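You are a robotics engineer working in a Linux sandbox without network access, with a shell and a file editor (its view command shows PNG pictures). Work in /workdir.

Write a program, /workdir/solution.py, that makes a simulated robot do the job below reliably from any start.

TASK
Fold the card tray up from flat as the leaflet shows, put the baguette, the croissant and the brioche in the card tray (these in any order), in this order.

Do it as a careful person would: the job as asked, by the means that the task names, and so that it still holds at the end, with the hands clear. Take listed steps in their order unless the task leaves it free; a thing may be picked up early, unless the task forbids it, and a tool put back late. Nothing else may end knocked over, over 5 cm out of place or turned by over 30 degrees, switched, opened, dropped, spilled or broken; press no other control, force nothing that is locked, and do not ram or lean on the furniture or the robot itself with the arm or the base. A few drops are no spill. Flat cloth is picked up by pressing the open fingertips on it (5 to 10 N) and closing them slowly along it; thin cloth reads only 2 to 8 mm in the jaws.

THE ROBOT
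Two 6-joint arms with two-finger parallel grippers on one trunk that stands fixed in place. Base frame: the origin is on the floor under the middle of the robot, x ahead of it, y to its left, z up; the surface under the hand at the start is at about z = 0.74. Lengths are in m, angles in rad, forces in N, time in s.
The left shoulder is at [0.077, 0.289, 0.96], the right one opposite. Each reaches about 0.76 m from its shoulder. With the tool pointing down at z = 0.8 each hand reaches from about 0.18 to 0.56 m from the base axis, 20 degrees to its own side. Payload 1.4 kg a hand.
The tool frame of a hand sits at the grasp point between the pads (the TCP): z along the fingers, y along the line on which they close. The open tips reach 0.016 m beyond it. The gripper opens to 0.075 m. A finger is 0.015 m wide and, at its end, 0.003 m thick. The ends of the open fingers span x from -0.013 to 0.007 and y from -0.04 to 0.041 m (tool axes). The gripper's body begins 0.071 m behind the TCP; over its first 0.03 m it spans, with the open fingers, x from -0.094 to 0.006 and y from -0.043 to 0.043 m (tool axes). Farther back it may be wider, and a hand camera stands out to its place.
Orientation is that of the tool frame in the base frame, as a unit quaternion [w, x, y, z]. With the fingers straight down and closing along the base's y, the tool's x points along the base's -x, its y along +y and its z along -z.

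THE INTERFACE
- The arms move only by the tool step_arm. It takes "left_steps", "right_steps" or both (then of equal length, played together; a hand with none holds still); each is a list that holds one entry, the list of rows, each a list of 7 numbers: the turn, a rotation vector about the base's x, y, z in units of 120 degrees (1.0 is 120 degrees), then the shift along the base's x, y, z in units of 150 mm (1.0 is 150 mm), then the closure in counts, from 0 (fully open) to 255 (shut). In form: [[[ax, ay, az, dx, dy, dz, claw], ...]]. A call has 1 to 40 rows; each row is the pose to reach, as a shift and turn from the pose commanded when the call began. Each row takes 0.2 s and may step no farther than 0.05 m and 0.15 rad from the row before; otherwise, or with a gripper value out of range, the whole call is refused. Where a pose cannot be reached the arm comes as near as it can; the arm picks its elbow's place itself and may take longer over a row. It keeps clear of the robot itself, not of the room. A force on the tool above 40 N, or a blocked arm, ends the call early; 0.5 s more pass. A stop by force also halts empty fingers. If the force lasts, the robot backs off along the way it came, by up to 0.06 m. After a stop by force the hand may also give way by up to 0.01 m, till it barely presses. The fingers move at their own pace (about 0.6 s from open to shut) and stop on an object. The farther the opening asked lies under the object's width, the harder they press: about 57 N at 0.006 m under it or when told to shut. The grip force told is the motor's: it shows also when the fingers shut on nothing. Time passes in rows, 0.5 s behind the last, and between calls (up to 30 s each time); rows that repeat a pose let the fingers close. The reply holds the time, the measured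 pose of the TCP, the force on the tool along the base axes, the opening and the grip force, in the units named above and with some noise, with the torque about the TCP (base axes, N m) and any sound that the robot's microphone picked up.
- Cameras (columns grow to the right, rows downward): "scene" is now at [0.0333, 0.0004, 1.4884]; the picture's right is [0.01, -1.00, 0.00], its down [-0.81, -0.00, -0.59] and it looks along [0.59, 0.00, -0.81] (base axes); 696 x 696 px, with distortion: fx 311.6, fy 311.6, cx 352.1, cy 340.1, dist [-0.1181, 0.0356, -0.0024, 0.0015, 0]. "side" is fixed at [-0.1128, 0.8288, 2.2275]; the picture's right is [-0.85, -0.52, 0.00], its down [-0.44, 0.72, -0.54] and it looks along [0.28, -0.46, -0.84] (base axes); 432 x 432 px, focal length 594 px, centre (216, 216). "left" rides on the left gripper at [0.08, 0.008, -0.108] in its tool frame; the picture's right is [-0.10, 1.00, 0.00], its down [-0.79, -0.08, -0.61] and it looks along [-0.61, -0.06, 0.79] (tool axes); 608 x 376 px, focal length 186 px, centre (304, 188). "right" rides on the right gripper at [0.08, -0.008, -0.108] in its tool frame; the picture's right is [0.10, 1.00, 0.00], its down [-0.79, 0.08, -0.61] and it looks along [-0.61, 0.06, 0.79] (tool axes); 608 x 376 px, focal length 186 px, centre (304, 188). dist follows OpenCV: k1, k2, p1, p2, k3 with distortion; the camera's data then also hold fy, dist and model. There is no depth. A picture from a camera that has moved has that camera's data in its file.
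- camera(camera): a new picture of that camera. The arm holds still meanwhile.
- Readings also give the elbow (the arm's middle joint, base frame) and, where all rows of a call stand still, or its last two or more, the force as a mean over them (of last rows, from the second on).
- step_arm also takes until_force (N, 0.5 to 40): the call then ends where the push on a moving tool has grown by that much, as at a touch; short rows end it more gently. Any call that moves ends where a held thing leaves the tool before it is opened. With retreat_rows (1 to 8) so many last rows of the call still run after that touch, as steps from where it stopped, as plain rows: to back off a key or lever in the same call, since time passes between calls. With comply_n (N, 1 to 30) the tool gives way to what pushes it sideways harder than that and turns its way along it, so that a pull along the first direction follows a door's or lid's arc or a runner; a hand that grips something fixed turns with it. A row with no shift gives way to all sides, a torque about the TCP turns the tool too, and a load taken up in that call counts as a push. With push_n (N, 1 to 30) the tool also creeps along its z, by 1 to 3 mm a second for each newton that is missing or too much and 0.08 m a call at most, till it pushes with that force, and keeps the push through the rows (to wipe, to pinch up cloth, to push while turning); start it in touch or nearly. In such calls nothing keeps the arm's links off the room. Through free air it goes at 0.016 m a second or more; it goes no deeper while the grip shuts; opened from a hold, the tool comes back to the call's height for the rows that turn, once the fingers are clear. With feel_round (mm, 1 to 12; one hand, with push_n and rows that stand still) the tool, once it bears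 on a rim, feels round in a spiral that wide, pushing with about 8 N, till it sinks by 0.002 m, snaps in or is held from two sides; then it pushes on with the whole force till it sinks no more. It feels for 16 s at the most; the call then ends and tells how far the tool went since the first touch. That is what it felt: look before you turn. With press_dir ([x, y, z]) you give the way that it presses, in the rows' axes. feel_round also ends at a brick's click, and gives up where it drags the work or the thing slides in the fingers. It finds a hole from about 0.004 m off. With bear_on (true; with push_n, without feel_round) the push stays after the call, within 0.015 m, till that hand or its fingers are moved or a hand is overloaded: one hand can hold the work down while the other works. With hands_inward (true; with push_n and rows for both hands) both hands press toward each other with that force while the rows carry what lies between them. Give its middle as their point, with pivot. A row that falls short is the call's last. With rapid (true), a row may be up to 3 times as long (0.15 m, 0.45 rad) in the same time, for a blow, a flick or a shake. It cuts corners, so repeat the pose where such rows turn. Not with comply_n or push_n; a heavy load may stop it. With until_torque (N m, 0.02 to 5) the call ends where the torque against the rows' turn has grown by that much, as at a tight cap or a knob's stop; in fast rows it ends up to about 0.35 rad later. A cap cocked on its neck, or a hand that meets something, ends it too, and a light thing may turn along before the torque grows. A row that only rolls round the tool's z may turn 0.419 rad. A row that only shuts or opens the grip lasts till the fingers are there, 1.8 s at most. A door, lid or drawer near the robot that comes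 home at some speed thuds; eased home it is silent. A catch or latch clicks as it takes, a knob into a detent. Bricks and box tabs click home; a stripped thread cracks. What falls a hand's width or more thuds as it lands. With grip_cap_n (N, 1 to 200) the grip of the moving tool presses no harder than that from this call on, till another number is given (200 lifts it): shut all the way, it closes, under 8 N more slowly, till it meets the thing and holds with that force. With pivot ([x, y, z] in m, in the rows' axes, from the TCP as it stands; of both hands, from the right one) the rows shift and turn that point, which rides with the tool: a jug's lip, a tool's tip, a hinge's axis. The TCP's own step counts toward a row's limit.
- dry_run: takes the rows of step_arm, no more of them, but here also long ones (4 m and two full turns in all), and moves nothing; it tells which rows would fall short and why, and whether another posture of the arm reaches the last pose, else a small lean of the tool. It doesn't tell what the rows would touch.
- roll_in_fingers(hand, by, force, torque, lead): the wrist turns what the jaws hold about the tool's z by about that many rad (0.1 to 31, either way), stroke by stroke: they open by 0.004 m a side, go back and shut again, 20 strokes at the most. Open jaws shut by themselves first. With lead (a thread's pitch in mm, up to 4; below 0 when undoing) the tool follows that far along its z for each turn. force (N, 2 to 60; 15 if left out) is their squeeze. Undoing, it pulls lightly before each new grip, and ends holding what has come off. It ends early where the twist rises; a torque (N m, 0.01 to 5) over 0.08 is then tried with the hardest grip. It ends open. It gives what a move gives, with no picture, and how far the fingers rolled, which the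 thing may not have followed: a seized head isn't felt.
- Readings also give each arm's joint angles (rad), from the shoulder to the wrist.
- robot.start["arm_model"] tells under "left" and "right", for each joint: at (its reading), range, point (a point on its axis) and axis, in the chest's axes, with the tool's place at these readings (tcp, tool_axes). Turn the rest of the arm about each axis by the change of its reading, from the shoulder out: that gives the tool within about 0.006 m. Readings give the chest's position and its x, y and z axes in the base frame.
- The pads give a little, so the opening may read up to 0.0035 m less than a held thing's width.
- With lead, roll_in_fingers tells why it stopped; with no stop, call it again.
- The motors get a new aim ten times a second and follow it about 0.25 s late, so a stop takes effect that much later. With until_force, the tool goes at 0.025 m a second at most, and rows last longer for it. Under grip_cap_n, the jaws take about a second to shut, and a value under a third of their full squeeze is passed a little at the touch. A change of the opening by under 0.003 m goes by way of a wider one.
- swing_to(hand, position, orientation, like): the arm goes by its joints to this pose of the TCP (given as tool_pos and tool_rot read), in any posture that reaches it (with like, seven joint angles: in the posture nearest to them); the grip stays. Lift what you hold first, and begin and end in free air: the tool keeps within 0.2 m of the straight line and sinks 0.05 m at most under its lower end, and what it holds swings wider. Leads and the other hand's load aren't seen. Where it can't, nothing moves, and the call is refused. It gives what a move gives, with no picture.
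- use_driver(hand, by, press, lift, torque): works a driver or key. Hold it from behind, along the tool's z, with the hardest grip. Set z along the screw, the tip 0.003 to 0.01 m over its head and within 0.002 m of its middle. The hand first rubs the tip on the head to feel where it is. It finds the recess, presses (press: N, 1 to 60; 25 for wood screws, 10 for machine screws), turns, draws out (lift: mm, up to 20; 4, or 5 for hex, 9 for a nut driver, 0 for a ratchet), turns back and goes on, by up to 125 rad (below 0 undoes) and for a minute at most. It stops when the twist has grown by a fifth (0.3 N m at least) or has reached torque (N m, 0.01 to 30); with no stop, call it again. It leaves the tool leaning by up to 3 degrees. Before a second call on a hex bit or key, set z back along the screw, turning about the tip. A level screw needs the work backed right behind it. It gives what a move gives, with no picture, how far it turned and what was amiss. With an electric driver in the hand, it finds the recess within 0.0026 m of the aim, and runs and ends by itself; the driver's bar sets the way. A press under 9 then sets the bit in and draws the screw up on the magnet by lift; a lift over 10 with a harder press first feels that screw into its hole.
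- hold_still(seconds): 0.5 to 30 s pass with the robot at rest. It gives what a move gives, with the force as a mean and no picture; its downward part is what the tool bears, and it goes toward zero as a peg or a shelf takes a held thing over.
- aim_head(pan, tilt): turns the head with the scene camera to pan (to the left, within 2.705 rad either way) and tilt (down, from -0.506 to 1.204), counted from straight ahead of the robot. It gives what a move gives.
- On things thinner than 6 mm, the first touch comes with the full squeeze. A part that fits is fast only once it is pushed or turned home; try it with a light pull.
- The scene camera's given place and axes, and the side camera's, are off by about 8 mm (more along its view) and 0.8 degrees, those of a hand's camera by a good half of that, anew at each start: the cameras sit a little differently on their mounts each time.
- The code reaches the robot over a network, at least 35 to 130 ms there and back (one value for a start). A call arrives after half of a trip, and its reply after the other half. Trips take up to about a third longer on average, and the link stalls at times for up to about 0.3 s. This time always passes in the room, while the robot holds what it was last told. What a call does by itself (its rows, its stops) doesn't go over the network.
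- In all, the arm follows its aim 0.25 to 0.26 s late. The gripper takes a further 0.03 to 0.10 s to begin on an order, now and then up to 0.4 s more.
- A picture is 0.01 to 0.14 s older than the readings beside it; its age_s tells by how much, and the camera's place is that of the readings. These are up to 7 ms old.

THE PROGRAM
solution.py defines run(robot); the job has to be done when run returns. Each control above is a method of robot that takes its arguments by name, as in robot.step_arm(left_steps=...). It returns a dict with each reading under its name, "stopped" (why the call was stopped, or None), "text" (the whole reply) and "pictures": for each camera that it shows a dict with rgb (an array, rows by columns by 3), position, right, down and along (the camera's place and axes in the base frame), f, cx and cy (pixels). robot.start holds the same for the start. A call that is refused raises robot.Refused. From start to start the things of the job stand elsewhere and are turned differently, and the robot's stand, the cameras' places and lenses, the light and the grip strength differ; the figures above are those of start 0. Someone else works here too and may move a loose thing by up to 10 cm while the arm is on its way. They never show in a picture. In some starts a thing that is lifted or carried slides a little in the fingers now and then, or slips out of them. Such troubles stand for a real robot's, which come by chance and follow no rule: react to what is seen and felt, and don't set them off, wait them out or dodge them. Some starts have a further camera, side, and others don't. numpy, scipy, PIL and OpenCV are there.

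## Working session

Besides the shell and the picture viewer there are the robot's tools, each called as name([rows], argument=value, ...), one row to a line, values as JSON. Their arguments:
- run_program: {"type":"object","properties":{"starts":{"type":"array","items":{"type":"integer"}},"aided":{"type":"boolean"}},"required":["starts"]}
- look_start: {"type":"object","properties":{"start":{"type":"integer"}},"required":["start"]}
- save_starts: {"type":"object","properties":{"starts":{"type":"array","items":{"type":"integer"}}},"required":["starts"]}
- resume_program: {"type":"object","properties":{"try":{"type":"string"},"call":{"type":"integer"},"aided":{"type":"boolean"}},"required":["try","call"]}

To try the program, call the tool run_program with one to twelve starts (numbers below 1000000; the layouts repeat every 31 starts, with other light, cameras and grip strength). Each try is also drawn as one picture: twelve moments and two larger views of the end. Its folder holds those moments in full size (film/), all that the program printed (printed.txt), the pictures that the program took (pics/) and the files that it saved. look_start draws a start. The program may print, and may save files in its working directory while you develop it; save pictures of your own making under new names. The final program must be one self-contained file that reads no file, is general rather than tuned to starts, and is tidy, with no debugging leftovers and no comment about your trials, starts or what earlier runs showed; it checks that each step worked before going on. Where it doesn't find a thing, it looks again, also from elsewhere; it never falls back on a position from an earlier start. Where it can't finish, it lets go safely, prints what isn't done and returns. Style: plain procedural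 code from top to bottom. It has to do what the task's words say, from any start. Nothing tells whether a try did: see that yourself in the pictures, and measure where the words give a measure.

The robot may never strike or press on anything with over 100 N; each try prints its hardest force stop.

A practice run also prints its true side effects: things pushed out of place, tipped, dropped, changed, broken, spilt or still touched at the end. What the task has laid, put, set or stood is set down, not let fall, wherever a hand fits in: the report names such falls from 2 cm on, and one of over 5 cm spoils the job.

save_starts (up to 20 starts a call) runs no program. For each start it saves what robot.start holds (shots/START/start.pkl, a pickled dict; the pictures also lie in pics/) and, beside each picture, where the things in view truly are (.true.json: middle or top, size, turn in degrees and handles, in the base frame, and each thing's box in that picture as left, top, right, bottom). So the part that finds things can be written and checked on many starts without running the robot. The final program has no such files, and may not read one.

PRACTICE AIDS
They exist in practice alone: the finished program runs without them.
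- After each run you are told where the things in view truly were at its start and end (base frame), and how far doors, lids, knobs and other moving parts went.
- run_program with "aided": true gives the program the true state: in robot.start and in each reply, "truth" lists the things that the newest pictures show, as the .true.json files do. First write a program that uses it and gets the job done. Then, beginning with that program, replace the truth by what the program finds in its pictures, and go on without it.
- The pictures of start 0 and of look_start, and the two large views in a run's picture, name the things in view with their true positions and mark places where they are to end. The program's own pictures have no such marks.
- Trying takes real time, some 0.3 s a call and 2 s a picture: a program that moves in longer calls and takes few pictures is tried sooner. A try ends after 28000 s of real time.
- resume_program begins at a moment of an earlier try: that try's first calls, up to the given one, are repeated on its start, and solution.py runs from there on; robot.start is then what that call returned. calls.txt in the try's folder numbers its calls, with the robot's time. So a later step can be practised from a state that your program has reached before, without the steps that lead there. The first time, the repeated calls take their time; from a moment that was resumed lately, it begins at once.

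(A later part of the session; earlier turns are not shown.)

```bash
cd /workdir && grep -v '^   fit\|^plan\|nudge' runs/085_start16/log.txt | cut -c1-190 | head -90
```

```text
survey [0.4747 0.2323 0.741 ] 14.3 edge 0.304 board (array([ 0.525 , -0.1975]), 75) [0.526, -0.196, 0.746]
    #3  tray [0.471, 0.235, 0.741] 104.0 tilt 0 
STEP first_look ()
calib left [ 0.0036  0.0027 -0.0081]
  locate left [0.47   0.2357 0.7407] [-2.2  3.1  1.9]
bias [-0.0047  0.0034 -0.    ] 0.30374999999999996
survey [0.4701 0.2357 0.741 ] 14.3 edge 0.299 board (array([ 0.52 , -0.195]), 73) [0.526, -0.196, 0.746]
    #12  tray [0.471, 0.235, 0.741] 104.0 tilt 0 
shift [0.37  0.175] [-0.1001 -0.0607] -14.280858465738401
calib right [ 0.0016  0.0052 -0.0022]
  locate right [0.4693 0.2371 0.7424] [ 0.7  1.  -0.6]
  locate left [0.4711 0.2314 0.7429] [-2.5  2.8  1.8]
survey [0.3684 0.1783 0.741 ] 3.2 edge 0.299 board (array([ 0.52 , -0.195]), 73) [0.526, -0.196, 0.746]
    #29  tray [0.369, 0.177, 0.741] 93.0 tilt 0 
shift [0.37  0.175] [ 0.0016 -0.0033] -3.176575869438761
  locate right [0.3677 0.1794 0.7429] [ 0.6  1.6 -0.7]
  locate left [0.3685 0.1731 0.7425] [-2.5  3.   1.7]
survey [0.3673 0.1759 0.741 ] 0.6 edge 0.299 board (array([ 0.52 , -0.195]), 73) [0.526, -0.196, 0.746]
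    #41  tray [0.368, 0.175, 0.741] 91.0 tilt 0 
shift [0.37  0.175] [ 0.0027 -0.0009] -0.6170941853832064
STEP fold_wall (-1,)
(0, 0) (0, 50) (0.04, 22, 52)
  locate right [0.3661 0.178  0.7439] [ 0.8  1.6 -0.4]
hold [ 17.9 -90.8  -0.3] [-1.0, -5.3, 18.1]
  locate left [0.3682 0.1726 0.7425] [-2.1  2.8  2. ]
   meet [82.8 -5.8] [-2.4  1.2] 0.0 
   push [83.2 -5.4] [-4.6 -0.1] 0.0 
   lift [76.2  5.2] [-9.3  2.8] 0.0 B=2 RBe=6
   rise [57.  53.9] [-0.1  1.4] 0.0 RBe=12
   free [90.6 80.9] [0.5 2. ] 0.0 
   shut 13,1.6 49,3.2 w 35.5 roll 3 [-4. -0.  0.] 54.8 18.3 
   rolled 6,13.0 28,40.8 w 35.5 roll 52 [-5. -0.  6.] 54.8 18.3 B=51
   shut 9,2.8 44,4.1 w 35.5 roll 2 [-4. -0.  2.] 54.2 17.7 B=21 RBe=15
   rolled 2,10.8 24,38.0 w 35.2 roll 51 [-3. -1.  3.] 53.5 17.9 B=69
   shut 11,2.3 42,3.3 w 30.7 roll 2 [-3. -2.  0.] 54.1 18.4 B=35 RBe=6
   rolled 5,11.1 24,34.9 w 30.3 roll 52 [-4.  0.  5.] 53.2 19.1 B=85 RBe=8 Ro=-2
   shut 10,7.3 11,7.3 w 1.1 roll -1 [-2.  1.  7.] 54.6 17.2 B=89 RBe=2 Ro=1
   round 38,5.4 63,8.8 w 24.8 roll 8 [-6. 13.  7.] 4.9 19.0 B=54 RBe=6
   grip 28,8.4 30,8.7 w 1.9 roll 4 [-6.  3.  6.] 55.2 17.5 B=95 RBe=4
   held 8,14.6 9,15.9 w 1.5 roll 56 [-9.  8.  3.] 54.9 18.9 B=146 RBe=-21 LBe=-20
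   up -21,76.9 9,76.0 w 30.3 roll -2 [ 0. -1. -2.] 0.1 18.5 B=86 RBe=-2 LBe=-8
survey [0.3614 0.1637 0.741 ] 8.8 edge 0.299 board (array([ 0.52 , -0.195]), 73) [0.526, -0.196, 0.746]
    #86  tray [0.362, 0.163, 0.741] 99.0 tilt 0 B=86 RBe=-2 LBe=-8
shift [0.385 0.18 ] [0.0236 0.0163] -8.791772049374634
  locate right [0.3589 0.1653 0.743 ] [ 0.6  1.5 -0.6]
  locate left [0.3597 0.1582 0.7431] [-2.4  3.3  2. ]
survey [0.3875 0.1827 0.741 ] -0.6 edge 0.299 board (array([ 0.52 , -0.195]), 75) [0.526, -0.196, 0.746]
    #98  tray [0.388, 0.182, 0.741] 89.0 tilt 0 B=85 RBe=-2 LBe=-8
shift [0.385 0.175] [-0.0025 -0.0077] 0.6147795906106323
STEP fold_wall (1,)
(0, 0) (0, 50) (0.155, 0, 60)
  locate right [0.3853 0.1847 0.7439] [ 0.8  1.4 -0.3]
hold [ 17.6 -91.7  -0.5] [3.3, -2.1, 18.7]
  locate left [0.3856 0.18   0.742 ] [-2.   2.4  2.3]
   down [98.  -1.3] [-0.3 -5.4] 0.0 
   meet [91.9 -1. ] [-5.9 -2.3] 0.0 
   push [83.5 -0.8] [-8.  -2.1] 0.0 
   lift [80.4  3.4] [-10.6   3.7] 0.0 RFe=3
   rise [63.5 49.8] [-1.6  2.6] 0.0 RFe=37
   free [91.6 74.5] [0.1 4.1] 0.0 RFe=12
   shut 7,3.4 43,4.2 w 35.5 roll 1 [7. 0. 0.] 55.2 18.0 F=2
   rolled -12,-4.0 12,22.2 w 35.5 roll 47 [3. 2. 1.] 55.2 17.2 F=48 RFe=14
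   shut 27,3.2 27,3.2 w 0.0 roll 2 [ 6.  0. -0.] 42.4 18.5 F=14 RFe=1
   round 14,15.3 37,17.0 w 23.7 roll 4 [ 8.  2. -0.] 0.0 17.5 F=25 RFe=13
   grip 14,11.1 14,11.1 w 0.0 roll 3 [ 7. -0. -1.] 42.6 17.5 F=19 RFe=11
   held -24,-10.3 -24,-10.3 w 0.0 roll 56 [-0.  0.  3.] 42.4 18.1 RFe=8
   up -15,72.3 15,72.1 w 30.0 roll 0 [ 0. -1. -2.] 0.1 18.1 F=17
survey [0.3787 0.1847 0.741 ] 3.9 edge 0.299 board (array([ 0.52 , -0.195]), 73) [0.526, -0.196, 0.746]
    #136  tray [0.377, 0.183, 0.741] 94.0 tilt 0 F=17 B=85 RFe=7 RBe=-2 LBe=-8
shift [0.385 0.18 ] [ 0.0063 -0.0047] -3.8678059452496343
  locate right [0.3752 0.1856 0.7432] [ 0.6  1.5 -0.5]
  locate left [0.3761 0.1795 0.7421] [-2.6  2.6  2.1]
survey [0.3842 0.1793 0.741 ] 1.1 edge 0.299 board (array([ 0.52 , -0.195]), 73) [0.526, -0.196, 0.746]
    #148  tray [0.38, 0.178, 0.741] 91.0 tilt 0 F=17 B=85 RFe=7 RBe=-2 LBe=-8
shift [0.385 0.18 ] [0.0008 0.0007] -1.1190730936301276
STEP fold_ears ('left',)
  locate right [0.3771 0.181  0.7446] [ 0.7  1.6 -0.3]
hold [  1.4 -33.4   0.3] [-0.5, -0.1, 9.7]
  locate left [0.3794 0.1757 0.738 ] [-2.   2.6  1.5]
   ear [ 40.3 158.9  14.7] [3.6, 0.8, -3.1] F=14
   ear [65.2 56.8 19.7] 
  locate left [0.3783 0.1769 0.7413] [-1.8  2.3  2.7]
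   ear [-48.  162.7  18.1] [-3.8, 2.4, 1.7] B=91 RBe=50
   ear [-66.9  59.3  17.1] B=83 RBe=164
survey [0.3808 0.1782 0.741 ] 0.9 edge 0.299 board (array([ 0.52 , -0.195]), 75) [0.526, -0.196, 0.746]
    #175  tray [0.381, 0.177, 0.741] 91.0 tilt 0 F=14 B=84 RFe=7 RBe=84 LBe=-8
shift [0.385 0.175] [ 0.0042 -0.0032] -0.8697376161782816
STEP fold_ears ('right',)
  locate left [0.3751 0.175  0.7435] [-1.6  2.9  1.7]
hold [-2.5 32.3  0.6] [0.0, 0.4, 9.2]
```

```bash
cd /workdir && for s in 29 4 23 2 11 0 10 13 7 24 1; do echo == $s; sed -n '/STEP fold_wall (1,)/,/STEP fold_ears/p' runs/085_start$s/log.txt | grep '^   \(shut\|rolled\|round\|grip\|held\|up\|free\)\|TROUBLE\|NOTE\|#' | sed 's/  */ /g' | cut -c1-120 | head -16; done
```

```text
== 29
 free [91.8 76.3] [-0. 2.9] 0.0 LBe=13
 shut 9,4.9 44,5.7 w 35.8 roll 1 [7. 1. 0.] 51.3 17.3 
 rolled -15,-5.9 10,20.4 w 35.8 roll 47 [2. 2. 2.] 51.0 17.2 B=47
 shut 23,4.8 23,4.8 w 0.0 roll 1 [ 7. -0. 0.] 35.1 16.2 B=8 LBe=-0
 round -5,8.9 19,9.0 w 24.1 roll 0 [ 6. -0. -1.] 0.2 15.8 B=18 LBe=6
 grip -1,9.0 -1,9.0 w 0.0 roll 0 [ 4. -1. -1.] 38.4 16.9 B=17 LBe=2
 held -22,-8.7 -22,-8.7 w 0.0 roll 56 [1. 0. 3.] 38.8 16.7 LBe=6
 up -15,73.7 15,73.4 w 30.0 roll -1 [-0. 0. -2.] 0.0 16.9 
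 #130 tray [0.373, 0.15, 0.741] -87.0 tilt 0 F=82 B=16 RFe=-1 LFe=9 LBe=7
== 4
 free [92.4 74.6] [0.1 3.5] 0.0 LBe=12
 shut 4,2.7 40,3.2 w 36.0 roll 1 [6. 1. 0.] 46.4 18.0 
 rolled -1,7.3 22,34.8 w 36.0 roll 50 [-0. 0. 7.] 46.4 19.2 B=50
 shut 2,2.9 38,3.2 w 35.7 roll 0 [ 4. 0. -0.] 45.0 18.1 B=19 LBe=13
 rolled -3,5.8 20,32.9 w 35.4 roll 50 [-0. 1. 7.] 45.2 18.2 B=68 LBe=16
 shut 4,3.3 38,4.0 w 33.9 roll 1 [ 6. -0. -0.] 45.9 18.6 B=27 LBe=10
 rolled -2,5.6 20,31.0 w 33.3 roll 50 [0. 1. 7.] 43.7 18.8 B=77 LBe=13 Lo=-2
 shut 6,18.2 7,18.1 w 1.5 roll -2 [ 2. -1. 7.] 34.1 18.5 B=88 LBe=0 Lo=0
 round 4,15.1 29,16.3 w 24.6 roll 3 [ 6. 0. -0.] 1.8 18.0 B=46 LBe=10
 grip 2,23.1 3,23.2 w 1.2 roll 1 [ 5. -0. 5.] 58.9 17.9 B=91 LBe=0
 held -8,18.2 -6,20.6 w 2.7 roll 60 [-1. -0. 12.] 59.5 16.6 B=143 RBe=-12 LBe=-2
 up -16,72.5 14,72.4 w 30.0 roll 0 [-1. 0. -3.] 0.0 17.0 B=84 RBe=1 LBe=6
 #208 tray [0.395, 0.137, 0.741] -95.0 tilt 0 F=84 B=84 RFe=-1 RBe=1 LFe=-2 LBe=6
 #220 tray [0.387, 0.131, 0.741] -92.0 tilt 0 F=84 B=84 RFe=-1 RBe=1 LFe=-2 LBe=6
== 23
 free [91.2 72.8] [-0.1 4.4] 0.0 LBe=11
 shut 6,6.7 42,7.4 w 35.8 roll 1 [6. 2. 2.] 53.1 16.5 
 rolled -0,13.6 22,41.5 w 35.8 roll 51 [-5. -0. 13.] 52.7 16.9 B=51 LBe=7
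 shut 4,5.9 39,6.2 w 35.0 roll 1 [6. 0. 0.] 52.4 18.3 B=21 LBe=9
 rolled -0,13.8 21,40.8 w 34.6 roll 51 [-5. 0. 13.] 50.5 15.8 B=70
 shut 13,7.0 14,7.0 w 1.1 roll -1 [5. 0. 2.] 52.8 16.4 B=89 LBe=4
 round -3,8.2 21,8.6 w 24.2 roll 1 [ 7. 1. -3.] 0.7 16.5 B=72 LBe=19
 grip 9,9.8 11,9.9 w 1.8 roll 2 [ 7. 0. -1.] 8.7 16.9 B=92 LBe=4
 held -4,16.9 -2,19.8 w 3.4 roll 58 [4. 2. 8.] 17.1 17.2 B=142 RBe=-13 LBe=-2
 up -16,74.7 14,74.3 w 29.8 roll -1 [ 2. 1. -3.] 0.2 16.5 B=84 RBe=-8 LBe=3
 #169 tray [0.385, 0.179, 0.741] -91.0 tilt 0 F=85 B=84 RFe=-1 RBe=-8 LFe=-6 LBe=3 Ro=1 Lo=1
== 2
 free [92.6 74.6] [0.2 4.1] 0.0 RFe=12
 shut 8,4.7 44,5.6 w 35.5 roll 1 [7. 1. 0.] 47.5 18.2 
 rolled -7,0.7 16,27.1 w 35.5 roll 48 [0. 1. 4.] 48.5 16.4 F=48 RFe=10
 shut -0,2.3 37,2.2 w 36.8 roll 0 [ 6. -0. -1.] 45.9 17.4 F=16
 rolled -9,-1.4 15,25.4 w 36.2 roll 48 [-1. -0. 6.] 41.2 16.8 F=64 RFe=7 Ro=-1
 shut -1,1.5 34,1.4 w 35.8 roll 0 [ 6. -0. -0.] 47.3 17.5 F=23 Ro=0
 rolled -9,-1.5 15,24.4 w 34.9 roll 48 [0. 1. 4.] 40.1 17.6 F=73
 shut 11,21.3 17,21.2 w 6.4 roll 0 [ 2. -1. 9.] 33.6 18.2 F=58 RFe=-4
 round 4,9.4 28,10.3 w 24.3 roll 2 [ 6. -0. -1.] 0.7 17.4 F=32 RFe=4
 grip -5,28.4 -4,28.3 w 1.0 roll -1 [ 3. -2. 7.] 57.5 17.3 F=88 RFe=-4
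 held -9,14.3 -8,16.0 w 1.9 roll 59 [-1. 0. 9.] 60.1 15.8 F=142 RFe=-0 LFe=-10
 up -14,74.9 16,74.8 w 29.8 roll 0 [ 0. -1. -2.] 0.2 15.3 F=83 RFe=7 LFe=-3
 #133 tray [0.396, 0.169, 0.741] 86.0 tilt 0 F=83 B=83 RFe=7 RBe=3 LFe=-3 LBe=-1
 #145 tray [0.382, 0.156, 0.741] 90.0 tilt 0 F=83 B=83 RFe=7 RBe=3 LFe=-3 LBe=-1
== 11
 free [92. 75.2] [-0.2 3.6] 0.0 LBe=12
 shut 8,4.4 44,5.3 w 35.8 roll 2 [ 7. 1. -0.] 44.7 17.9 
 rolled 2,8.3 25,36.2 w 35.8 roll 51 [3. 0. 4.] 44.4 16.9 B=52 LBe=10 Lo=-1
 shut 2,4.0 38,4.3 w 35.6 roll 1 [ 5. -1. -0.] 41.0 18.3 B=22 RBe=1 LBe=12
 rolled -0,8.1 22,35.3 w 35.3 roll 51 [-0. -1. 7.] 40.1 18.6 B=73 LBe=10 Lo=-5 Lt=3
 shut 5,4.2 36,4.7 w 31.6 roll 1 [ 5. -1. -0.] 41.7 17.7 B=34 LBe=6 Lo=-1 Lt=1
 rolled 0,9.3 1,10.2 w 1.1 roll 48 [ 0. -2. 5.] 56.8 18.3 B=137 LBe=-2 Lo=1
 round -6,12.9 18,13.2 w 24.1 roll 1 [-6. -0. 1.] 0.3 18.1 B=68 RBe=-1 LBe=7
 grip 5,13.7 6,13.7 w 1.1 roll 1 [6. 2. 0.] 56.9 18.0 B=91 LBe=0
 held -6,13.6 -5,15.5 w 2.2 roll 59 [ 3. -2. 9.] 57.7 17.2 B=145 RBe=-18 LBe=-4
 up -15,73.6 15,73.4 w 30.0 roll 0 [-0. -1. -2.] 0.1 17.9 B=86 RBe=-6 LBe=1
 #130 tray [0.388, 0.151, 0.741] -93.0 tilt 0 F=85 B=85 RFe=-7 RBe=-6 LFe=-2 LBe=1 Rt=1 Lt=1
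== 0
 free [89.9 77.6] [-0. 2.1] 0.0 LBe=12
 shut 8,6.3 43,7.4 w 35.7 roll 2 [ 7. 0. -0.] 44.9 17.5 B=1
 rolled -4,5.9 19,33.2 w 35.7 roll 50 [-2. 1. 6.] 45.7 16.2 B=49 LBe=8
 shut -0,4.4 37,4.6 w 37.2 roll 0 [ 6. -1. -0.] 45.1 17.2 B=15 LBe=12
 rolled -4,6.5 20,34.6 w 36.9 roll 50 [-1. -0. 6.] 42.0 17.0 B=66 LBe=9 Lo=-3 Lt=2
 shut 2,5.0 38,5.5 w 35.7 roll 1 [ 7. -0. 0.] 42.2 16.4 B=24 Lo=0 Lt=-0
 rolled -2,6.8 20,33.2 w 34.4 roll 50 [-0. 0. 6.] 41.7 16.6 B=76 LBe=7 Lo=-3 Lt=2
 shut 2,4.3 37,4.7 w 34.7 roll 1 [ 4. -1. 1.] 43.9 16.4 B=29 LBe=9 Lo=0 Lt=-0
 rolled -1,7.0 19,31.9 w 32.5 roll 50 [-2. 1. 6.] 40.3 16.7 B=82 LBe=6 Lo=-4 Lt=2
 shut 13,11.5 17,11.5 w 3.4 roll 0 [ 1. 0. -0.] 3.8 14.2 B=86 LBe=-2 Lo=1 Lt=0
 round -3,9.9 22,10.3 w 24.2 roll 1 [ 7. -1. -1.] 1.4 17.0 B=65 LBe=16
 grip 9,11.0 10,11.0 w 0.9 roll 2 [ 8. -0. -0.] 56.9 17.1 B=91 LBe=1
 held -8,10.2 -7,11.8 w 1.9 roll 58 [ 3. -4. 9.] 57.3 16.4 B=144 RBe=-17 LBe=-3
 up -15,75.9 15,75.8 w 30.1 roll 0 [ 0. -0. -2.] 0.1 15.5 B=85 RBe=-9 LBe=1
 #137 tray [0.388, 0.147, 0.741] -89.0 tilt 0 F=87 B=85 RFe=-12 RBe=-9 LFe=-9 LBe=1 Ro=1 Lo=1 Li=1
== 10
 free [93.4 75. ] [0. 3.1] 0.0 LBe=11
 shut 7,5.4 43,6.3 w 35.6 roll 1 [8. 1. 1.] 50.8 17.5 B=1
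 rolled -2,3.3 21,30.5 w 35.6 roll 50 [2. 1. 5.] 51.5 17.0 B=50
 shut 0,3.8 37,4.0 w 36.6 roll 0 [ 5. 1. -2.] 51.2 17.4 B=18 LBe=13
 rolled -3,1.9 20,29.4 w 36.3 roll 49 [2. 0. 4.] 50.7 16.8 B=67 LBe=11 Lo=-3 Lt=2
 shut 12,13.9 13,13.9 w 1.0 roll -1 [ 4. -1. 5.] 51.0 15.7 B=88 LBe=3 Lo=0 Lt=0
 round -3,7.5 22,8.0 w 24.4 roll 1 [ 6. -1. -3.] 1.1 18.2 B=66 LBe=18
 grip 9,8.0 10,8.1 w 1.0 roll 2 [8. 0. 0.] 51.0 16.9 B=92 LBe=3
 held -10,5.2 -9,6.9 w 2.0 roll 60 [ 3. -2. 7.] 51.0 16.9 B=146 RBe=-20 LBe=-5
 up -17,72.9 13,72.6 w 30.0 roll -1 [ 0. 0. -3.] 0.1 17.2 B=86 RBe=-8 LBe=-0
 #141 tray [0.383, 0.152, 0.741] -89.0 tilt 0 F=85 B=86 RFe=-8 RBe=-8 LFe=-1
== 13
 free [94.2 74.8] [0. 3.6] 0.0 LBe=12
 shut 8,4.9 44,5.8 w 35.4 roll 1 [8. 0. 0.] 53.9 17.1 
 rolled -5,0.4 18,27.0 w 35.4 roll 49 [3. 1. 3.] 53.8 16.7 B=49
 shut 0,4.0 36,4.1 w 36.1 roll 0 [ 6. -1. 0.] 53.8 17.5 B=16 LBe=10 Lt=-0
 rolled -8,-2.2 16,24.6 w 36.0 roll 48 [3. 1. 2.] 52.6 16.8 B=64 LBe=8
 shut -1,26.9 0,26.8 w 1.0 roll -4 [ 3. -2. 11.] 54.1 17.0 B=85 LBe=-2
 round -0,9.9 24,10.6 w 24.3 roll 2 [ 6. 0. -1.] 1.0 17.0 B=45 LBe=4
 grip -0,20.1 1,20.1 w 1.0 roll 0 [ 5. -0. 4.] 53.6 15.6 B=90 LBe=-0
 held -13,8.2 -12,10.2 w 2.3 roll 60 [ 1. -1. 9.] 53.7 16.6 B=144 RBe=-18 LBe=-4
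 up -16,73.9 15,73.8 w 30.2 roll 0 [-0. 0. -2.] 0.1 17.2 B=85 RBe=-9 LBe=2
 #129 tray [0.394, 0.134, 0.741] -93.0 tilt 0 F=83 B=85 RFe=-1 RBe=-9 LFe=7 LBe=2 Ro=1 Rt=1
== 7
 free [90.9 74.9] [0. 3.6] 0.0 LBe=11
 shut 6,3.3 42,4.1 w 35.9 roll 1 [ 5. 0. -0.] 49.8 17.5 
 rolled 1,8.4 23,36.3 w 35.9 roll 51 [1. 1. 7.] 49.5 18.2 B=52
 shut 3,3.8 39,4.2 w 35.4 roll 1 [ 5. -0. 0.] 48.3 17.9 B=20
 rolled -1,8.4 22,35.7 w 35.4 roll 51 [-2. -0. 8.] 47.8 17.2 B=70 LBe=13 Lo=-3 Lt=2
 shut 3,3.4 36,3.8 w 32.7 roll 1 [ 6. -1. -0.] 49.4 17.9 B=31 LBe=11 Lo=-1 Lt=0
 rolled -0,8.1 20,33.2 w 32.4 roll 51 [-2. 0. 8.] 47.7 19.3 B=82 LBe=13 Lo=-6 Lt=3
 shut 10,5.6 13,5.6 w 3.5 roll -1 [ 3. -0. 4.] 5.0 15.4 B=85 LBe=1 Lo=0 Lt=0
 round 1,8.6 26,9.4 w 24.6 roll 2 [ 7. -1. -3.] 0.7 17.6 B=63 LBe=13
 grip 8,10.6 9,10.6 w 1.1 roll 2 [ 7. 1. -1.] 51.8 18.0 B=91 LBe=4
 held -5,12.9 -4,14.5 w 1.9 roll 59 [4. 4. 9.] 55.9 17.8 B=145 RBe=-18 LBe=-4
 up -16,74.3 14,74.1 w 30.0 roll 0 [ 0. -0. -3.] 0.0 16.5 B=85 RBe=-6 LBe=1
 #144 tray [0.386, 0.148, 0.741] -91.0 tilt 0 F=85 B=85 RFe=-7 RBe=-6 LFe=-2 LBe=1
== 24
 free [90.8 77.7] [0.1 2.8] 0.0 RFe=11
 shut 8,5.3 44,6.2 w 35.7 roll 1 [ 5. -1. 0.] 46.0 17.5 
 rolled 1,7.9 24,35.4 w 35.7 roll 50 [0. 1. 6.] 45.5 16.9 F=50
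 shut 2,3.1 38,3.5 w 35.5 roll 1 [ 6. -0. 0.] 44.6 17.1 F=20
 rolled -1,7.5 21,34.8 w 35.4 roll 51 [-1. -1. 8.] 43.2 17.2 F=71 Ro=-4 Rt=3
 shut 1,3.1 34,3.5 w 33.1 roll 1 [ 6. -1. -1.] 42.2 18.2 F=31 Ro=-1 Rt=0
 rolled -1,7.7 19,32.5 w 32.1 roll 50 [-0. 0. 7.] 44.0 17.9 F=83 Ro=-6 Rt=3 Ri=2
 shut 9,12.1 10,12.1 w 1.2 roll -2 [ 3. -1. 4.] 49.1 17.1 F=88 RFe=1 Ro=0 Rt=-0 Ri=0
 round 3,12.0 28,13.0 w 24.3 roll 2 [ 6. -1. -1.] 1.4 17.1 F=57 RFe=8
 grip 6,14.7 7,14.7 w 1.1 roll 1 [5. 1. 2.] 58.0 18.2 F=91 RFe=1
 held -6,14.8 -5,16.5 w 1.9 roll 59 [ 2. -0. 10.] 57.6 16.9 F=145 RFe=-4 LFe=-19
 up -14,75.2 16,75.3 w 30.0 roll 0 [ 1. 0. -1.] 0.1 16.5 F=85 RFe=1 LFe=-6
 #134 tray [0.378, 0.11, 0.741] 91.0 tilt 0 F=85 B=84 RFe=1 RBe=2 LFe=-6 LBe=-1
== 1
 free [93.2 76.8] [0. 2.7] 0.0 LBe=12
 shut 4,3.7 40,4.1 w 36.2 roll 1 [ 6. -1. 1.] 45.0 16.8 
 rolled -4,0.8 20,28.1 w 36.2 roll 49 [2. 2. 2.] 45.6 17.4 B=49
 shut 0,4.0 37,4.1 w 36.6 roll 0 [ 7. -1. 0.] 45.0 16.6 B=17
 rolled -5,-1.3 19,25.9 w 36.4 roll 48 [2. 1. 3.] 44.0 17.7 B=65 Lo=-1
 shut 1,5.5 36,5.5 w 35.0 roll 0 [7. 0. 0.] 45.3 16.9 B=25 LBe=10 Lo=-0 Lt=1
 rolled -5,-0.3 18,25.8 w 34.8 roll 49 [3. 2. 3.] 43.8 17.1 B=74
 shut 3,19.7 5,19.6 w 1.9 roll -2 [ 2. -1. 8.] 19.8 17.2 B=85 LBe=0
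 round 5,10.3 29,11.4 w 24.5 roll 3 [ 6. -0. -1.] 1.6 15.7 B=45 LBe=3
 grip 0,21.5 1,21.5 w 1.0 roll 0 [ 6. -1. 4.] 57.0 17.1 B=89 LBe=-0
 held -11,8.8 -10,10.5 w 2.0 roll 60 [0. 0. 9.] 57.0 16.7 B=145 RBe=-18 LBe=-5
 up -15,73.9 15,73.5 w 30.1 roll -1 [ 0. 1. -3.] 0.0 16.1 B=85 RBe=-6 LBe=5
 #133 tray [0.393, 0.115, 0.741] -91.0 tilt 0 F=85 B=85 RFe=-7 RBe=-6 LFe=-2 LBe=5
```

```bash
cd /workdir && for s in 4 23 29 1 24; do echo == $s; sed -n '/STEP fold_wall (-1,)/,/STEP fold_wall (1,)/p' runs/085_start$s/log.txt | grep '^   \(shut\|rolled\|round\|grip\|held\|up\|free\)\|TROUBLE\|NOTE\|#\|^(' | sed 's/  */ /g' | cut -c1-150 | head -28; done
```

```text
== 4
(0, 0) (0, 50) (0.04, 22, 54)
 free [89.8 81. ] [0.1 2.4] 0.0 
 shut 17,1.3 52,3.3 w 35.1 roll 3 [-4. 1. 4.] 46.8 17.4 LFe=9
 rolled 5,3.2 27,30.6 w 35.1 roll 51 [-6. 1. 2.] 45.9 16.6 F=50 LFe=13
 shut 4,2.5 39,3.2 w 35.1 roll 1 [-4. 0. 2.] 47.0 17.0 F=21 LFe=10
 rolled -0,0.5 22,26.6 w 34.5 roll 49 [-7. 2. 1.] 44.2 16.7 F=70
 shut 15,13.6 24,13.8 w 8.7 roll 1 [-5. -3. 20.] 32.6 17.7 F=63 LFe=-7
 round 19,4.8 45,6.3 w 25.8 roll 3 [-4. 16. 11.] 7.7 18.2 F=30 LFe=-21
 grip 24,11.7 40,13.1 w 16.8 roll 4 [-9. 9. 23.] 40.1 16.6 F=41 LFe=-23
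 held 3,15.1 3,16.4 w 1.5 roll 55 [-15. 14. 12.] 59.2 17.9 F=143 RFe=-11 LFe=-2
 NOTE stopped in row 15 (left hand): the force on the tool passed its limit at 43 N (the readings are from after the stop); the commanded pose is now 
TROUBLE fold_wall stopped in row 15 (left hand): the force on the tool passed its limit at 43 N (the readings are from after the stop); the commanded 
 #76 tray [0.364, 0.126, 0.741] -84.0 tilt 0 F=84 RFe=-1 LFe=-3
 #88 tray [0.363, 0.121, 0.741] -88.0 tilt 0 F=84 RFe=-1 LFe=-3
 #100 tray [0.363, 0.12, 0.741] -88.0 tilt 0 F=84 RFe=-1 LFe=-3
 #112 tray [0.363, 0.12, 0.741] -88.0 tilt 0 F=84 RFe=-1 LFe=-3
 #124 tray [0.363, 0.12, 0.741] -88.0 tilt 0 F=84 RFe=-1 LFe=-3
(0, 0) (0, 50) (0.155, 0, 56)
 shut 14,3.5 25,3.5 w 10.8 roll 0 [-2. -0. 1.] 0.0 17.8 F=81 RFe=-1 LFe=-12
 round -14,11.6 11,11.4 w 24.3 roll -1 [-3. -1. 1.] 0.0 16.4 F=84 LFe=1
 grip 6,11.1 6,11.1 w 0.9 roll 1 [-4. -1. 4.] 59.1 17.7 F=90
 held -10,5.7 -9,6.9 w 1.5 roll 55 [-6. 0. 4.] 59.1 15.8 F=142 RFe=-10 LFe=-1
 up -21,77.2 9,76.6 w 30.0 roll -1 [-1. -1. -2.] 0.1 16.5 F=85 RFe=-1 LFe=-2
 #150 tray [0.366, 0.122, 0.741] -89.0 tilt 0 F=85 RFe=-1 LFe=-2
 #162 tray [0.383, 0.13, 0.741] -90.0 tilt 0 F=84 RFe=-1 LFe=-2
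== 23
(0, 0) (0, 50) (0.04, 22, 56)
 free [90.6 80.2] [-0.2 2.9] 0.0 
 shut 18,-0.4 53,1.6 w 34.9 roll 3 [-5. -0. 1.] 52.6 17.9 LFe=5
 rolled 2,0.4 24,27.1 w 34.8 roll 50 [-8. 1. 0.] 53.1 17.8 F=48 LFe=14
 shut 4,2.4 39,2.9 w 34.9 roll 1 [-3. -1. 0.] 53.1 17.8 F=19 LFe=7
 rolled -3,-3.8 20,22.3 w 34.7 roll 49 [-6. 1. 0.] 53.2 17.4 F=67
 shut 13,13.7 20,13.6 w 7.8 roll 0 [-6. -3. 18.] 53.5 17.1 F=54 LFe=-12
 round 19,4.5 44,5.8 w 24.4 roll 3 [-6. 14. 8.] 3.6 18.1 F=26 LFe=-28
 grip 27,7.8 40,8.8 w 12.7 roll 4 [-7. 9. 15.] 52.8 18.3 F=41 LFe=-23
 held 7,10.9 7,11.9 w 1.1 roll 56 [-25. 11. 18.] 53.5 18.6 F=143 RFe=-12 LFe=-2
 NOTE stopped in row 2 (right hand): the force on the tool passed its limit at 40 N (the readings are from after the stop); the commanded pose is now 
TROUBLE fold_wall stopped in row 2 (right hand): the force on the tool passed its limit at 40 N (the readings are from after the stop); the commanded 
 #89 tray [0.371, 0.163, 0.741] -78.0 tilt 0 F=84 RFe=-1 RBe=1 LFe=-3 Ro=1 Li=1
 #101 tray [0.384, 0.175, 0.741] -90.0 tilt 0 F=84 RFe=-1 RBe=1 LFe=-3 Li=1
(0, 0) (0, 50) (0.04, 22, 56)
 shut 4,7.5 5,7.5 w 1.1 roll -2 [-1. 1. 2.] 53.0 17.8 F=87 RFe=-1 LFe=-0
 round -10,10.4 14,10.3 w 24.1 roll 0 [-2. 1. 2.] 0.1 17.8 F=80 LFe=-7
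 grip 0,10.8 2,10.8 w 1.1 roll 0 [-4. 1. 2.] 53.2 17.1 F=88
 held -7,-3.6 -7,-2.7 w 1.1 roll 55 [-8. 1. 1.] 52.8 17.5 F=143 RFe=-12 LFe=-14
 up -21,77.3 10,76.6 w 30.1 roll -1 [-0. -1. -3.] 0.1 18.3 F=85 RFe=-1 LFe=-6
 #127 tray [0.381, 0.176, 0.741] -88.0 tilt 0 F=85 RFe=-1 RBe=1 LFe=-6 Ro=1
== 29
(0, 0) (0, 50) (0.08, 15, 48)
 free [91.5 80.3] [0.1 2.7] 0.0 
 shut 14,2.1 50,3.8 w 35.6 roll 3 [-5. 0. 2.] 51.0 17.6 
 rolled 4,17.3 26,45.2 w 35.6 roll 52 [-3. -0. 7.] 50.8 18.4 F=50
 shut 9,2.5 44,3.7 w 35.0 roll 2 [-5. 1. 2.] 50.7 18.2 F=22 LFe=15
 rolled 0,15.4 22,42.5 w 34.8 roll 51 [-2. 0. 6.] 50.6 18.4 F=70
 shut 15,4.9 16,4.9 w 1.1 roll 0 [-2. 0. 4.] 51.2 18.1 F=89 LFe=5
 round 21,7.1 46,9.2 w 24.4 roll 5 [-6. 9. 4.] 1.2 17.3 F=58 LFe=11
 grip 27,11.0 28,11.1 w 1.1 roll 5 [-6. 4. 6.] 50.9 17.1 F=94 LFe=7
 held 10,21.8 10,23.0 w 1.4 roll 53 [-10. 8. 5.] 51.4 18.5 F=141 RFe=-8 LFe=1
 up -19,77.2 11,76.6 w 30.1 roll -1 [-1. -2. -2.] 0.0 18.4 F=83 RFe=-1 LFe=8
 #80 tray [0.37, 0.139, 0.741] -81.0 tilt 0 F=83 RFe=-1 RBe=1 LFe=8 Ro=1
 #92 tray [0.384, 0.149, 0.741] -93.0 tilt 0 F=83 RFe=-1 LFe=8
== 1
(0, 0) (0, 50) (0.08, 22, 54)
 free [90.5 80.5] [0.3 2.5] 0.0 LFe=14
 shut 9,2.6 45,4.0 w 35.9 roll 2 [-6. -1. 2.] 45.6 17.4 
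 rolled 6,10.7 28,38.8 w 35.9 roll 51 [-6. 1. 4.] 45.1 18.3 F=50
 shut 4,3.9 40,4.6 w 35.9 roll 1 [-4. -0. 2.] 44.0 17.3 F=21 LFe=16
 rolled 2,9.8 25,37.4 w 35.7 roll 51 [-4. -0. 4.] 42.7 18.0 F=70 Lo=-3 Lt=2
 shut 4,3.1 38,3.7 w 33.7 roll 1 [-5. 2. 1.] 44.1 16.8 F=30 LFe=14 Lo=0 Lt=-0
 rolled 3,9.9 24,35.8 w 33.3 roll 51 [-5. 0. 4.] 43.2 18.2 F=79 Lo=-5 Lt=2 Li=2
 shut 10,6.9 16,6.8 w 5.6 roll 0 [-2. 1. 4.] 3.7 17.0 F=82 LFe=-2 Lo=0 Lt=-0 Li=0
 round 9,8.4 33,9.6 w 24.0 roll 2 [-1. 3. -0.] 1.1 17.3 F=65 LFe=2
 grip 11,8.4 13,8.4 w 1.2 roll 2 [-6. 1. 2.] 57.1 17.3 F=92 LFe=5
 held -0,11.9 0,12.7 w 1.0 roll 56 [-8. 4. 4.] 57.1 16.9 F=146 RFe=-19 LFe=-15
 up -20,78.5 10,77.8 w 30.1 roll -1 [ 0. -2. -2.] 0.1 18.3 F=85 RFe=-7 LFe=-2
 #75 tray [0.362, 0.109, 0.741] -86.0 tilt 0 F=85 RFe=-7 RBe=1 LFe=-2
 #87 tray [0.389, 0.108, 0.741] -89.0 tilt 0 F=85 RFe=-7 RBe=1 LFe=-2
== 24
(0, 0) (0, 50) (0.08, 28, 54)
 free [88.1 80.8] [0.2 2.2] 0.0 
 shut 7,3.3 43,4.4 w 35.4 roll 2 [-2. -1. 2.] 45.6 18.2 RBe=13
 rolled 4,5.0 27,32.6 w 35.4 roll 51 [-7. 1. 3.] 45.5 17.8 B=50 RBe=15
 shut 3,3.7 38,4.2 w 34.8 roll 1 [-4. -0. 2.] 44.5 17.8 B=21 RBe=13
 rolled 1,2.4 23,29.1 w 34.7 roll 50 [-7. 2. 2.] 44.6 18.8 B=70 RBe=15 Ro=-1
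 shut 5,1.9 36,2.6 w 31.3 roll 1 [-3. 2. 1.] 45.8 17.6 B=32 RBe=7
 rolled 6,4.9 25,29.3 w 31.2 roll 52 [-7. 2. 2.] 45.2 19.0 B=82 RBe=8 Ro=-3
 shut 9,6.3 10,6.3 w 1.3 roll -1 [-1. -0. 3.] 57.7 15.9 B=88 RBe=4 Ro=1
 round 9,3.3 34,4.8 w 24.4 roll 3 [-6. 7. 4.] 2.0 17.7 B=59
 grip 12,8.1 13,8.1 w 1.3 roll 2 [-6. 3. 6.] 58.2 17.3 B=93
 held -4,4.1 -3,5.3 w 1.5 roll 54 [-9. 6. 3.] 58.0 18.2 B=144 RBe=-4 LBe=-13
 up -21,78.1 9,77.3 w 30.3 roll -1 [ 0. -2. -2.] 0.0 18.3 B=84 RBe=2 LBe=-1
 #86 tray [0.377, 0.107, 0.741] 93.0 tilt 0 B=84 RBe=2 LFe=1 LBe=-1 Lo=1
```

```bash
cd /workdir && cat dev/hand.py; cat /tmp/h.sh /tmp/k.sh; cat dev/refit.py | head -40
```

```text
import sys,pickle,glob,json,copy,re; sys.path.insert(0,'/workdir/dev')
from refit import *
import solution
def one(run,show=None):
    D=[d for d in pickle.load(open(run+'/dump.pkl','rb')) if d['tag']=='locate']; off={h:[] for h in SIDE}; out=[]; ims=[]
    for i,d in enumerate(D):
        if not d['loading'] and i<len(D)-1 and (i<3 or not any(x['loading'] for x in D[i:i+9])): continue
        load_hand(d); h=d['hand']; c=d['pic']; t=d['truth']['card tray']; S.frame=dict(S.frame); S.white={'left':0,'right':0}; S.tilt=dict(S.tilt); S.height={h:0 for h in SIDE}
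        held=[]; names=[]
        if d['loading']:
            names=[n for n in BREADS if d['truth'][n]['centre'][2]>0.81]
            o=np.median(off[h],0); T=rz((t['yaw']+180)%180-90); S.tray=A(t['centre'])+[0.003,0.003,0],T; S.frame[h]=S.tray[0]+o*[0,0,1],T
            held=[tip_on_tray(h)+0.012*UP+1.3*loaf(n,90) for n in names]
            for n in BREADS:
                m=to_tray(A(d['truth'][n]['centre'])); y=d['truth'][n]['yaw']+90-yaw_of(T)
                if n not in names and (abs(m[:2])<0.1).all(): held.append(m+1.15*loaf(n,y))
        else: S.tray=A(t['centre']),S.frame[h][1]
        solution.picture=lambda h:c; solution.dump=lambda *a:0; LOG.clear()
        try: locate(h,held); e=S.frame[h][0]-t['centre']
        except Trouble: e=None
        if not d['loading']:
            if e is not None: off[h].append(e)
        else:
            out.append('%s%s %s n=%s'%(h[0],'*'*len(names),None if e is None else ((e-o)*1000).round().astype(int).tolist(),LOG[0].split()[1]))
            ims.append(overlay(c,*S.dbg[0],S.dbg[1],k=1))
    pickle.dump(ims,open('/tmp/ims_%s.pkl'%run.split('start')[1],'wb'))
    return out
if __name__=='__main__':
  for k in sys.argv[1:]: print(k,' | '.join(one('/workdir/runs/'+(k if '_' in k else '085_start'+k))).replace(', ',','))
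(python3 dev/head.py $1 > /tmp/f1.txt 2>&1 & python3 dev/head.py $2 > /tmp/f2.txt 2>&1; wait); cat /tmp/f1.txt /tmp/f2.txt | sed 's/, /,/g' | grep -v "^   [124] \[-\?[0-3],-\?[0-5]\]" | awk '/^[0-9]/{n=0} {n++; if(n<9)print}'
(python3 dev/hand.py 1 7 23 2 13 > /tmp/f1.txt 2>&1 & python3 dev/hand.py 4 0 11 10 > /tmp/f2.txt 2>&1; wait); cat /tmp/f1.txt /tmp/f2.txt
import sys,pickle,numpy as np,cv2
sys.path.insert(0,'/workdir')
import solution
from solution import *
def overlay(c,view,bent,seen=None,k=2):
    im=cv2.resize(c['rgb'][...,::-1],None,fx=k,fy=k,interpolation=cv2.INTER_CUBIC)
    for n in PANELS: cv2.polylines(im,[np.int32((project(c,folded(n,bent),view)+.5)*k*16)],True,(0,255,0),1,cv2.LINE_AA,4)
    if seen is not None:
        for p in seen: cv2.circle(im,tuple(np.int32((p+.5)*k)),1,(0,0,255),-1)
    return im
def load_hand(d):
    d['pic']['name']=d['hand']
    S.eye=d['eye']; S.frame=d['frame']; S.angle=d['angles']; S.tilt=d.get('tilt') or {h:np.eye(3) for h in SIDE}; S.push={h:np.zeros(3) for h in SIDE}; S.last={}; S.loading=d.get('loading',False); S.unsure=d.get('unsure',set())
    for h,(p,R) in d['meas'].items():
        x,y,z,w=Rotation.from_matrix(R).as_quat(); S.last[h+'_tool_pos']=p; S.last[h+'_tool_rot']=[w,x,y,z]
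if __name__=='__main__':
    D=pickle.load(open(sys.argv[1]+'/dump.pkl','rb')); d=[d for d in D if d['tag']=='locate'][int(sys.argv[2])]
    load_hand(d); h=d['hand']; c=d['pic']; S.white={}
    first=eye_pose(h)
    fit_tray(c,first,tip_on_tray(h),[0.04]*3+[0.01]*3 if len(sys.argv)>3 else [0.005]*6,40); print(LOG)
    cv2.imwrite('v/fit.png',np.vstack([overlay(c,first,S.angle,k=1.5),overlay(c,*S.dbg[0],S.dbg[1],k=1.5)]))
```

```bash
cd /workdir && time sh /tmp/k.sh 2>&1 | cut -c1-150 | tail -60
```

```text
1 r [-1,-1,3] n=336 | l [0,2,3] n=211 | r* [1,7,5] n=55
7 r [-7,3,2] n=313 | l [-2,0,5] n=283 | r* [1,-4,0] n=40 | r* [-8,10,0] n=64 | r* [-7,12,0] n=66 | r* [-7,13,1] n=66 | r* [-8,10,0] n=70 | r* [-8,3,0]
23 r [-11,1,7] n=213 | l [-14,-5,7] n=178 | r [-4,1,5] n=261 | l [-9,-5,10] n=318 | r [-4,1,6] n=223 | l [-4,-5,6] n=289
2 l [-6,6,3] n=272 | r [-2,-1,1] n=233 | l [-7,4,1] n=265 | r* [-1,1,-1] n=76 | r* [0,2,3] n=106 | r* [0,-5,3] n=192
13 r [1,-3,2] n=331 | l [2,1,3] n=252 | r* [3,9,1] n=50 | r* [3,5,3] n=108 | r* [3,-3,4] n=198
4 r [-8,-2,4] n=235 | l [-8,-3,5] n=256 | l* [-8,-1,2] n=54 | r* [-6,-4,6] n=167 | r* [-2,10,0] n=101
0 r [-3,0,4] n=315 | l [-2,2,4] n=289 | r [3,0,4] n=218 | l [-1,2,3] n=289 | r* [0,9,2] n=67 | r* [-2,8,3] n=101 | r* [-2,-3,4] n=165
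11 l [-1,-6,6] n=264 | r [-1,-1,1] n=232 | l [-3,-4,5] n=279 | r* [-5,6,-4] n=80 | r* [-8,5,-5] n=98 | r* [-7,-1,-3] n=84
10 r [1,0,2] n=307 | l [-4,3,3] n=296 | r* [-1,9,0] n=90 | r* [-1,4,-1] n=114 | r* [0,-5,1] n=188 | l* [2,3,7] n=122
real	0m15.596s
user	0m26.837s
sys	0m0.450s
```

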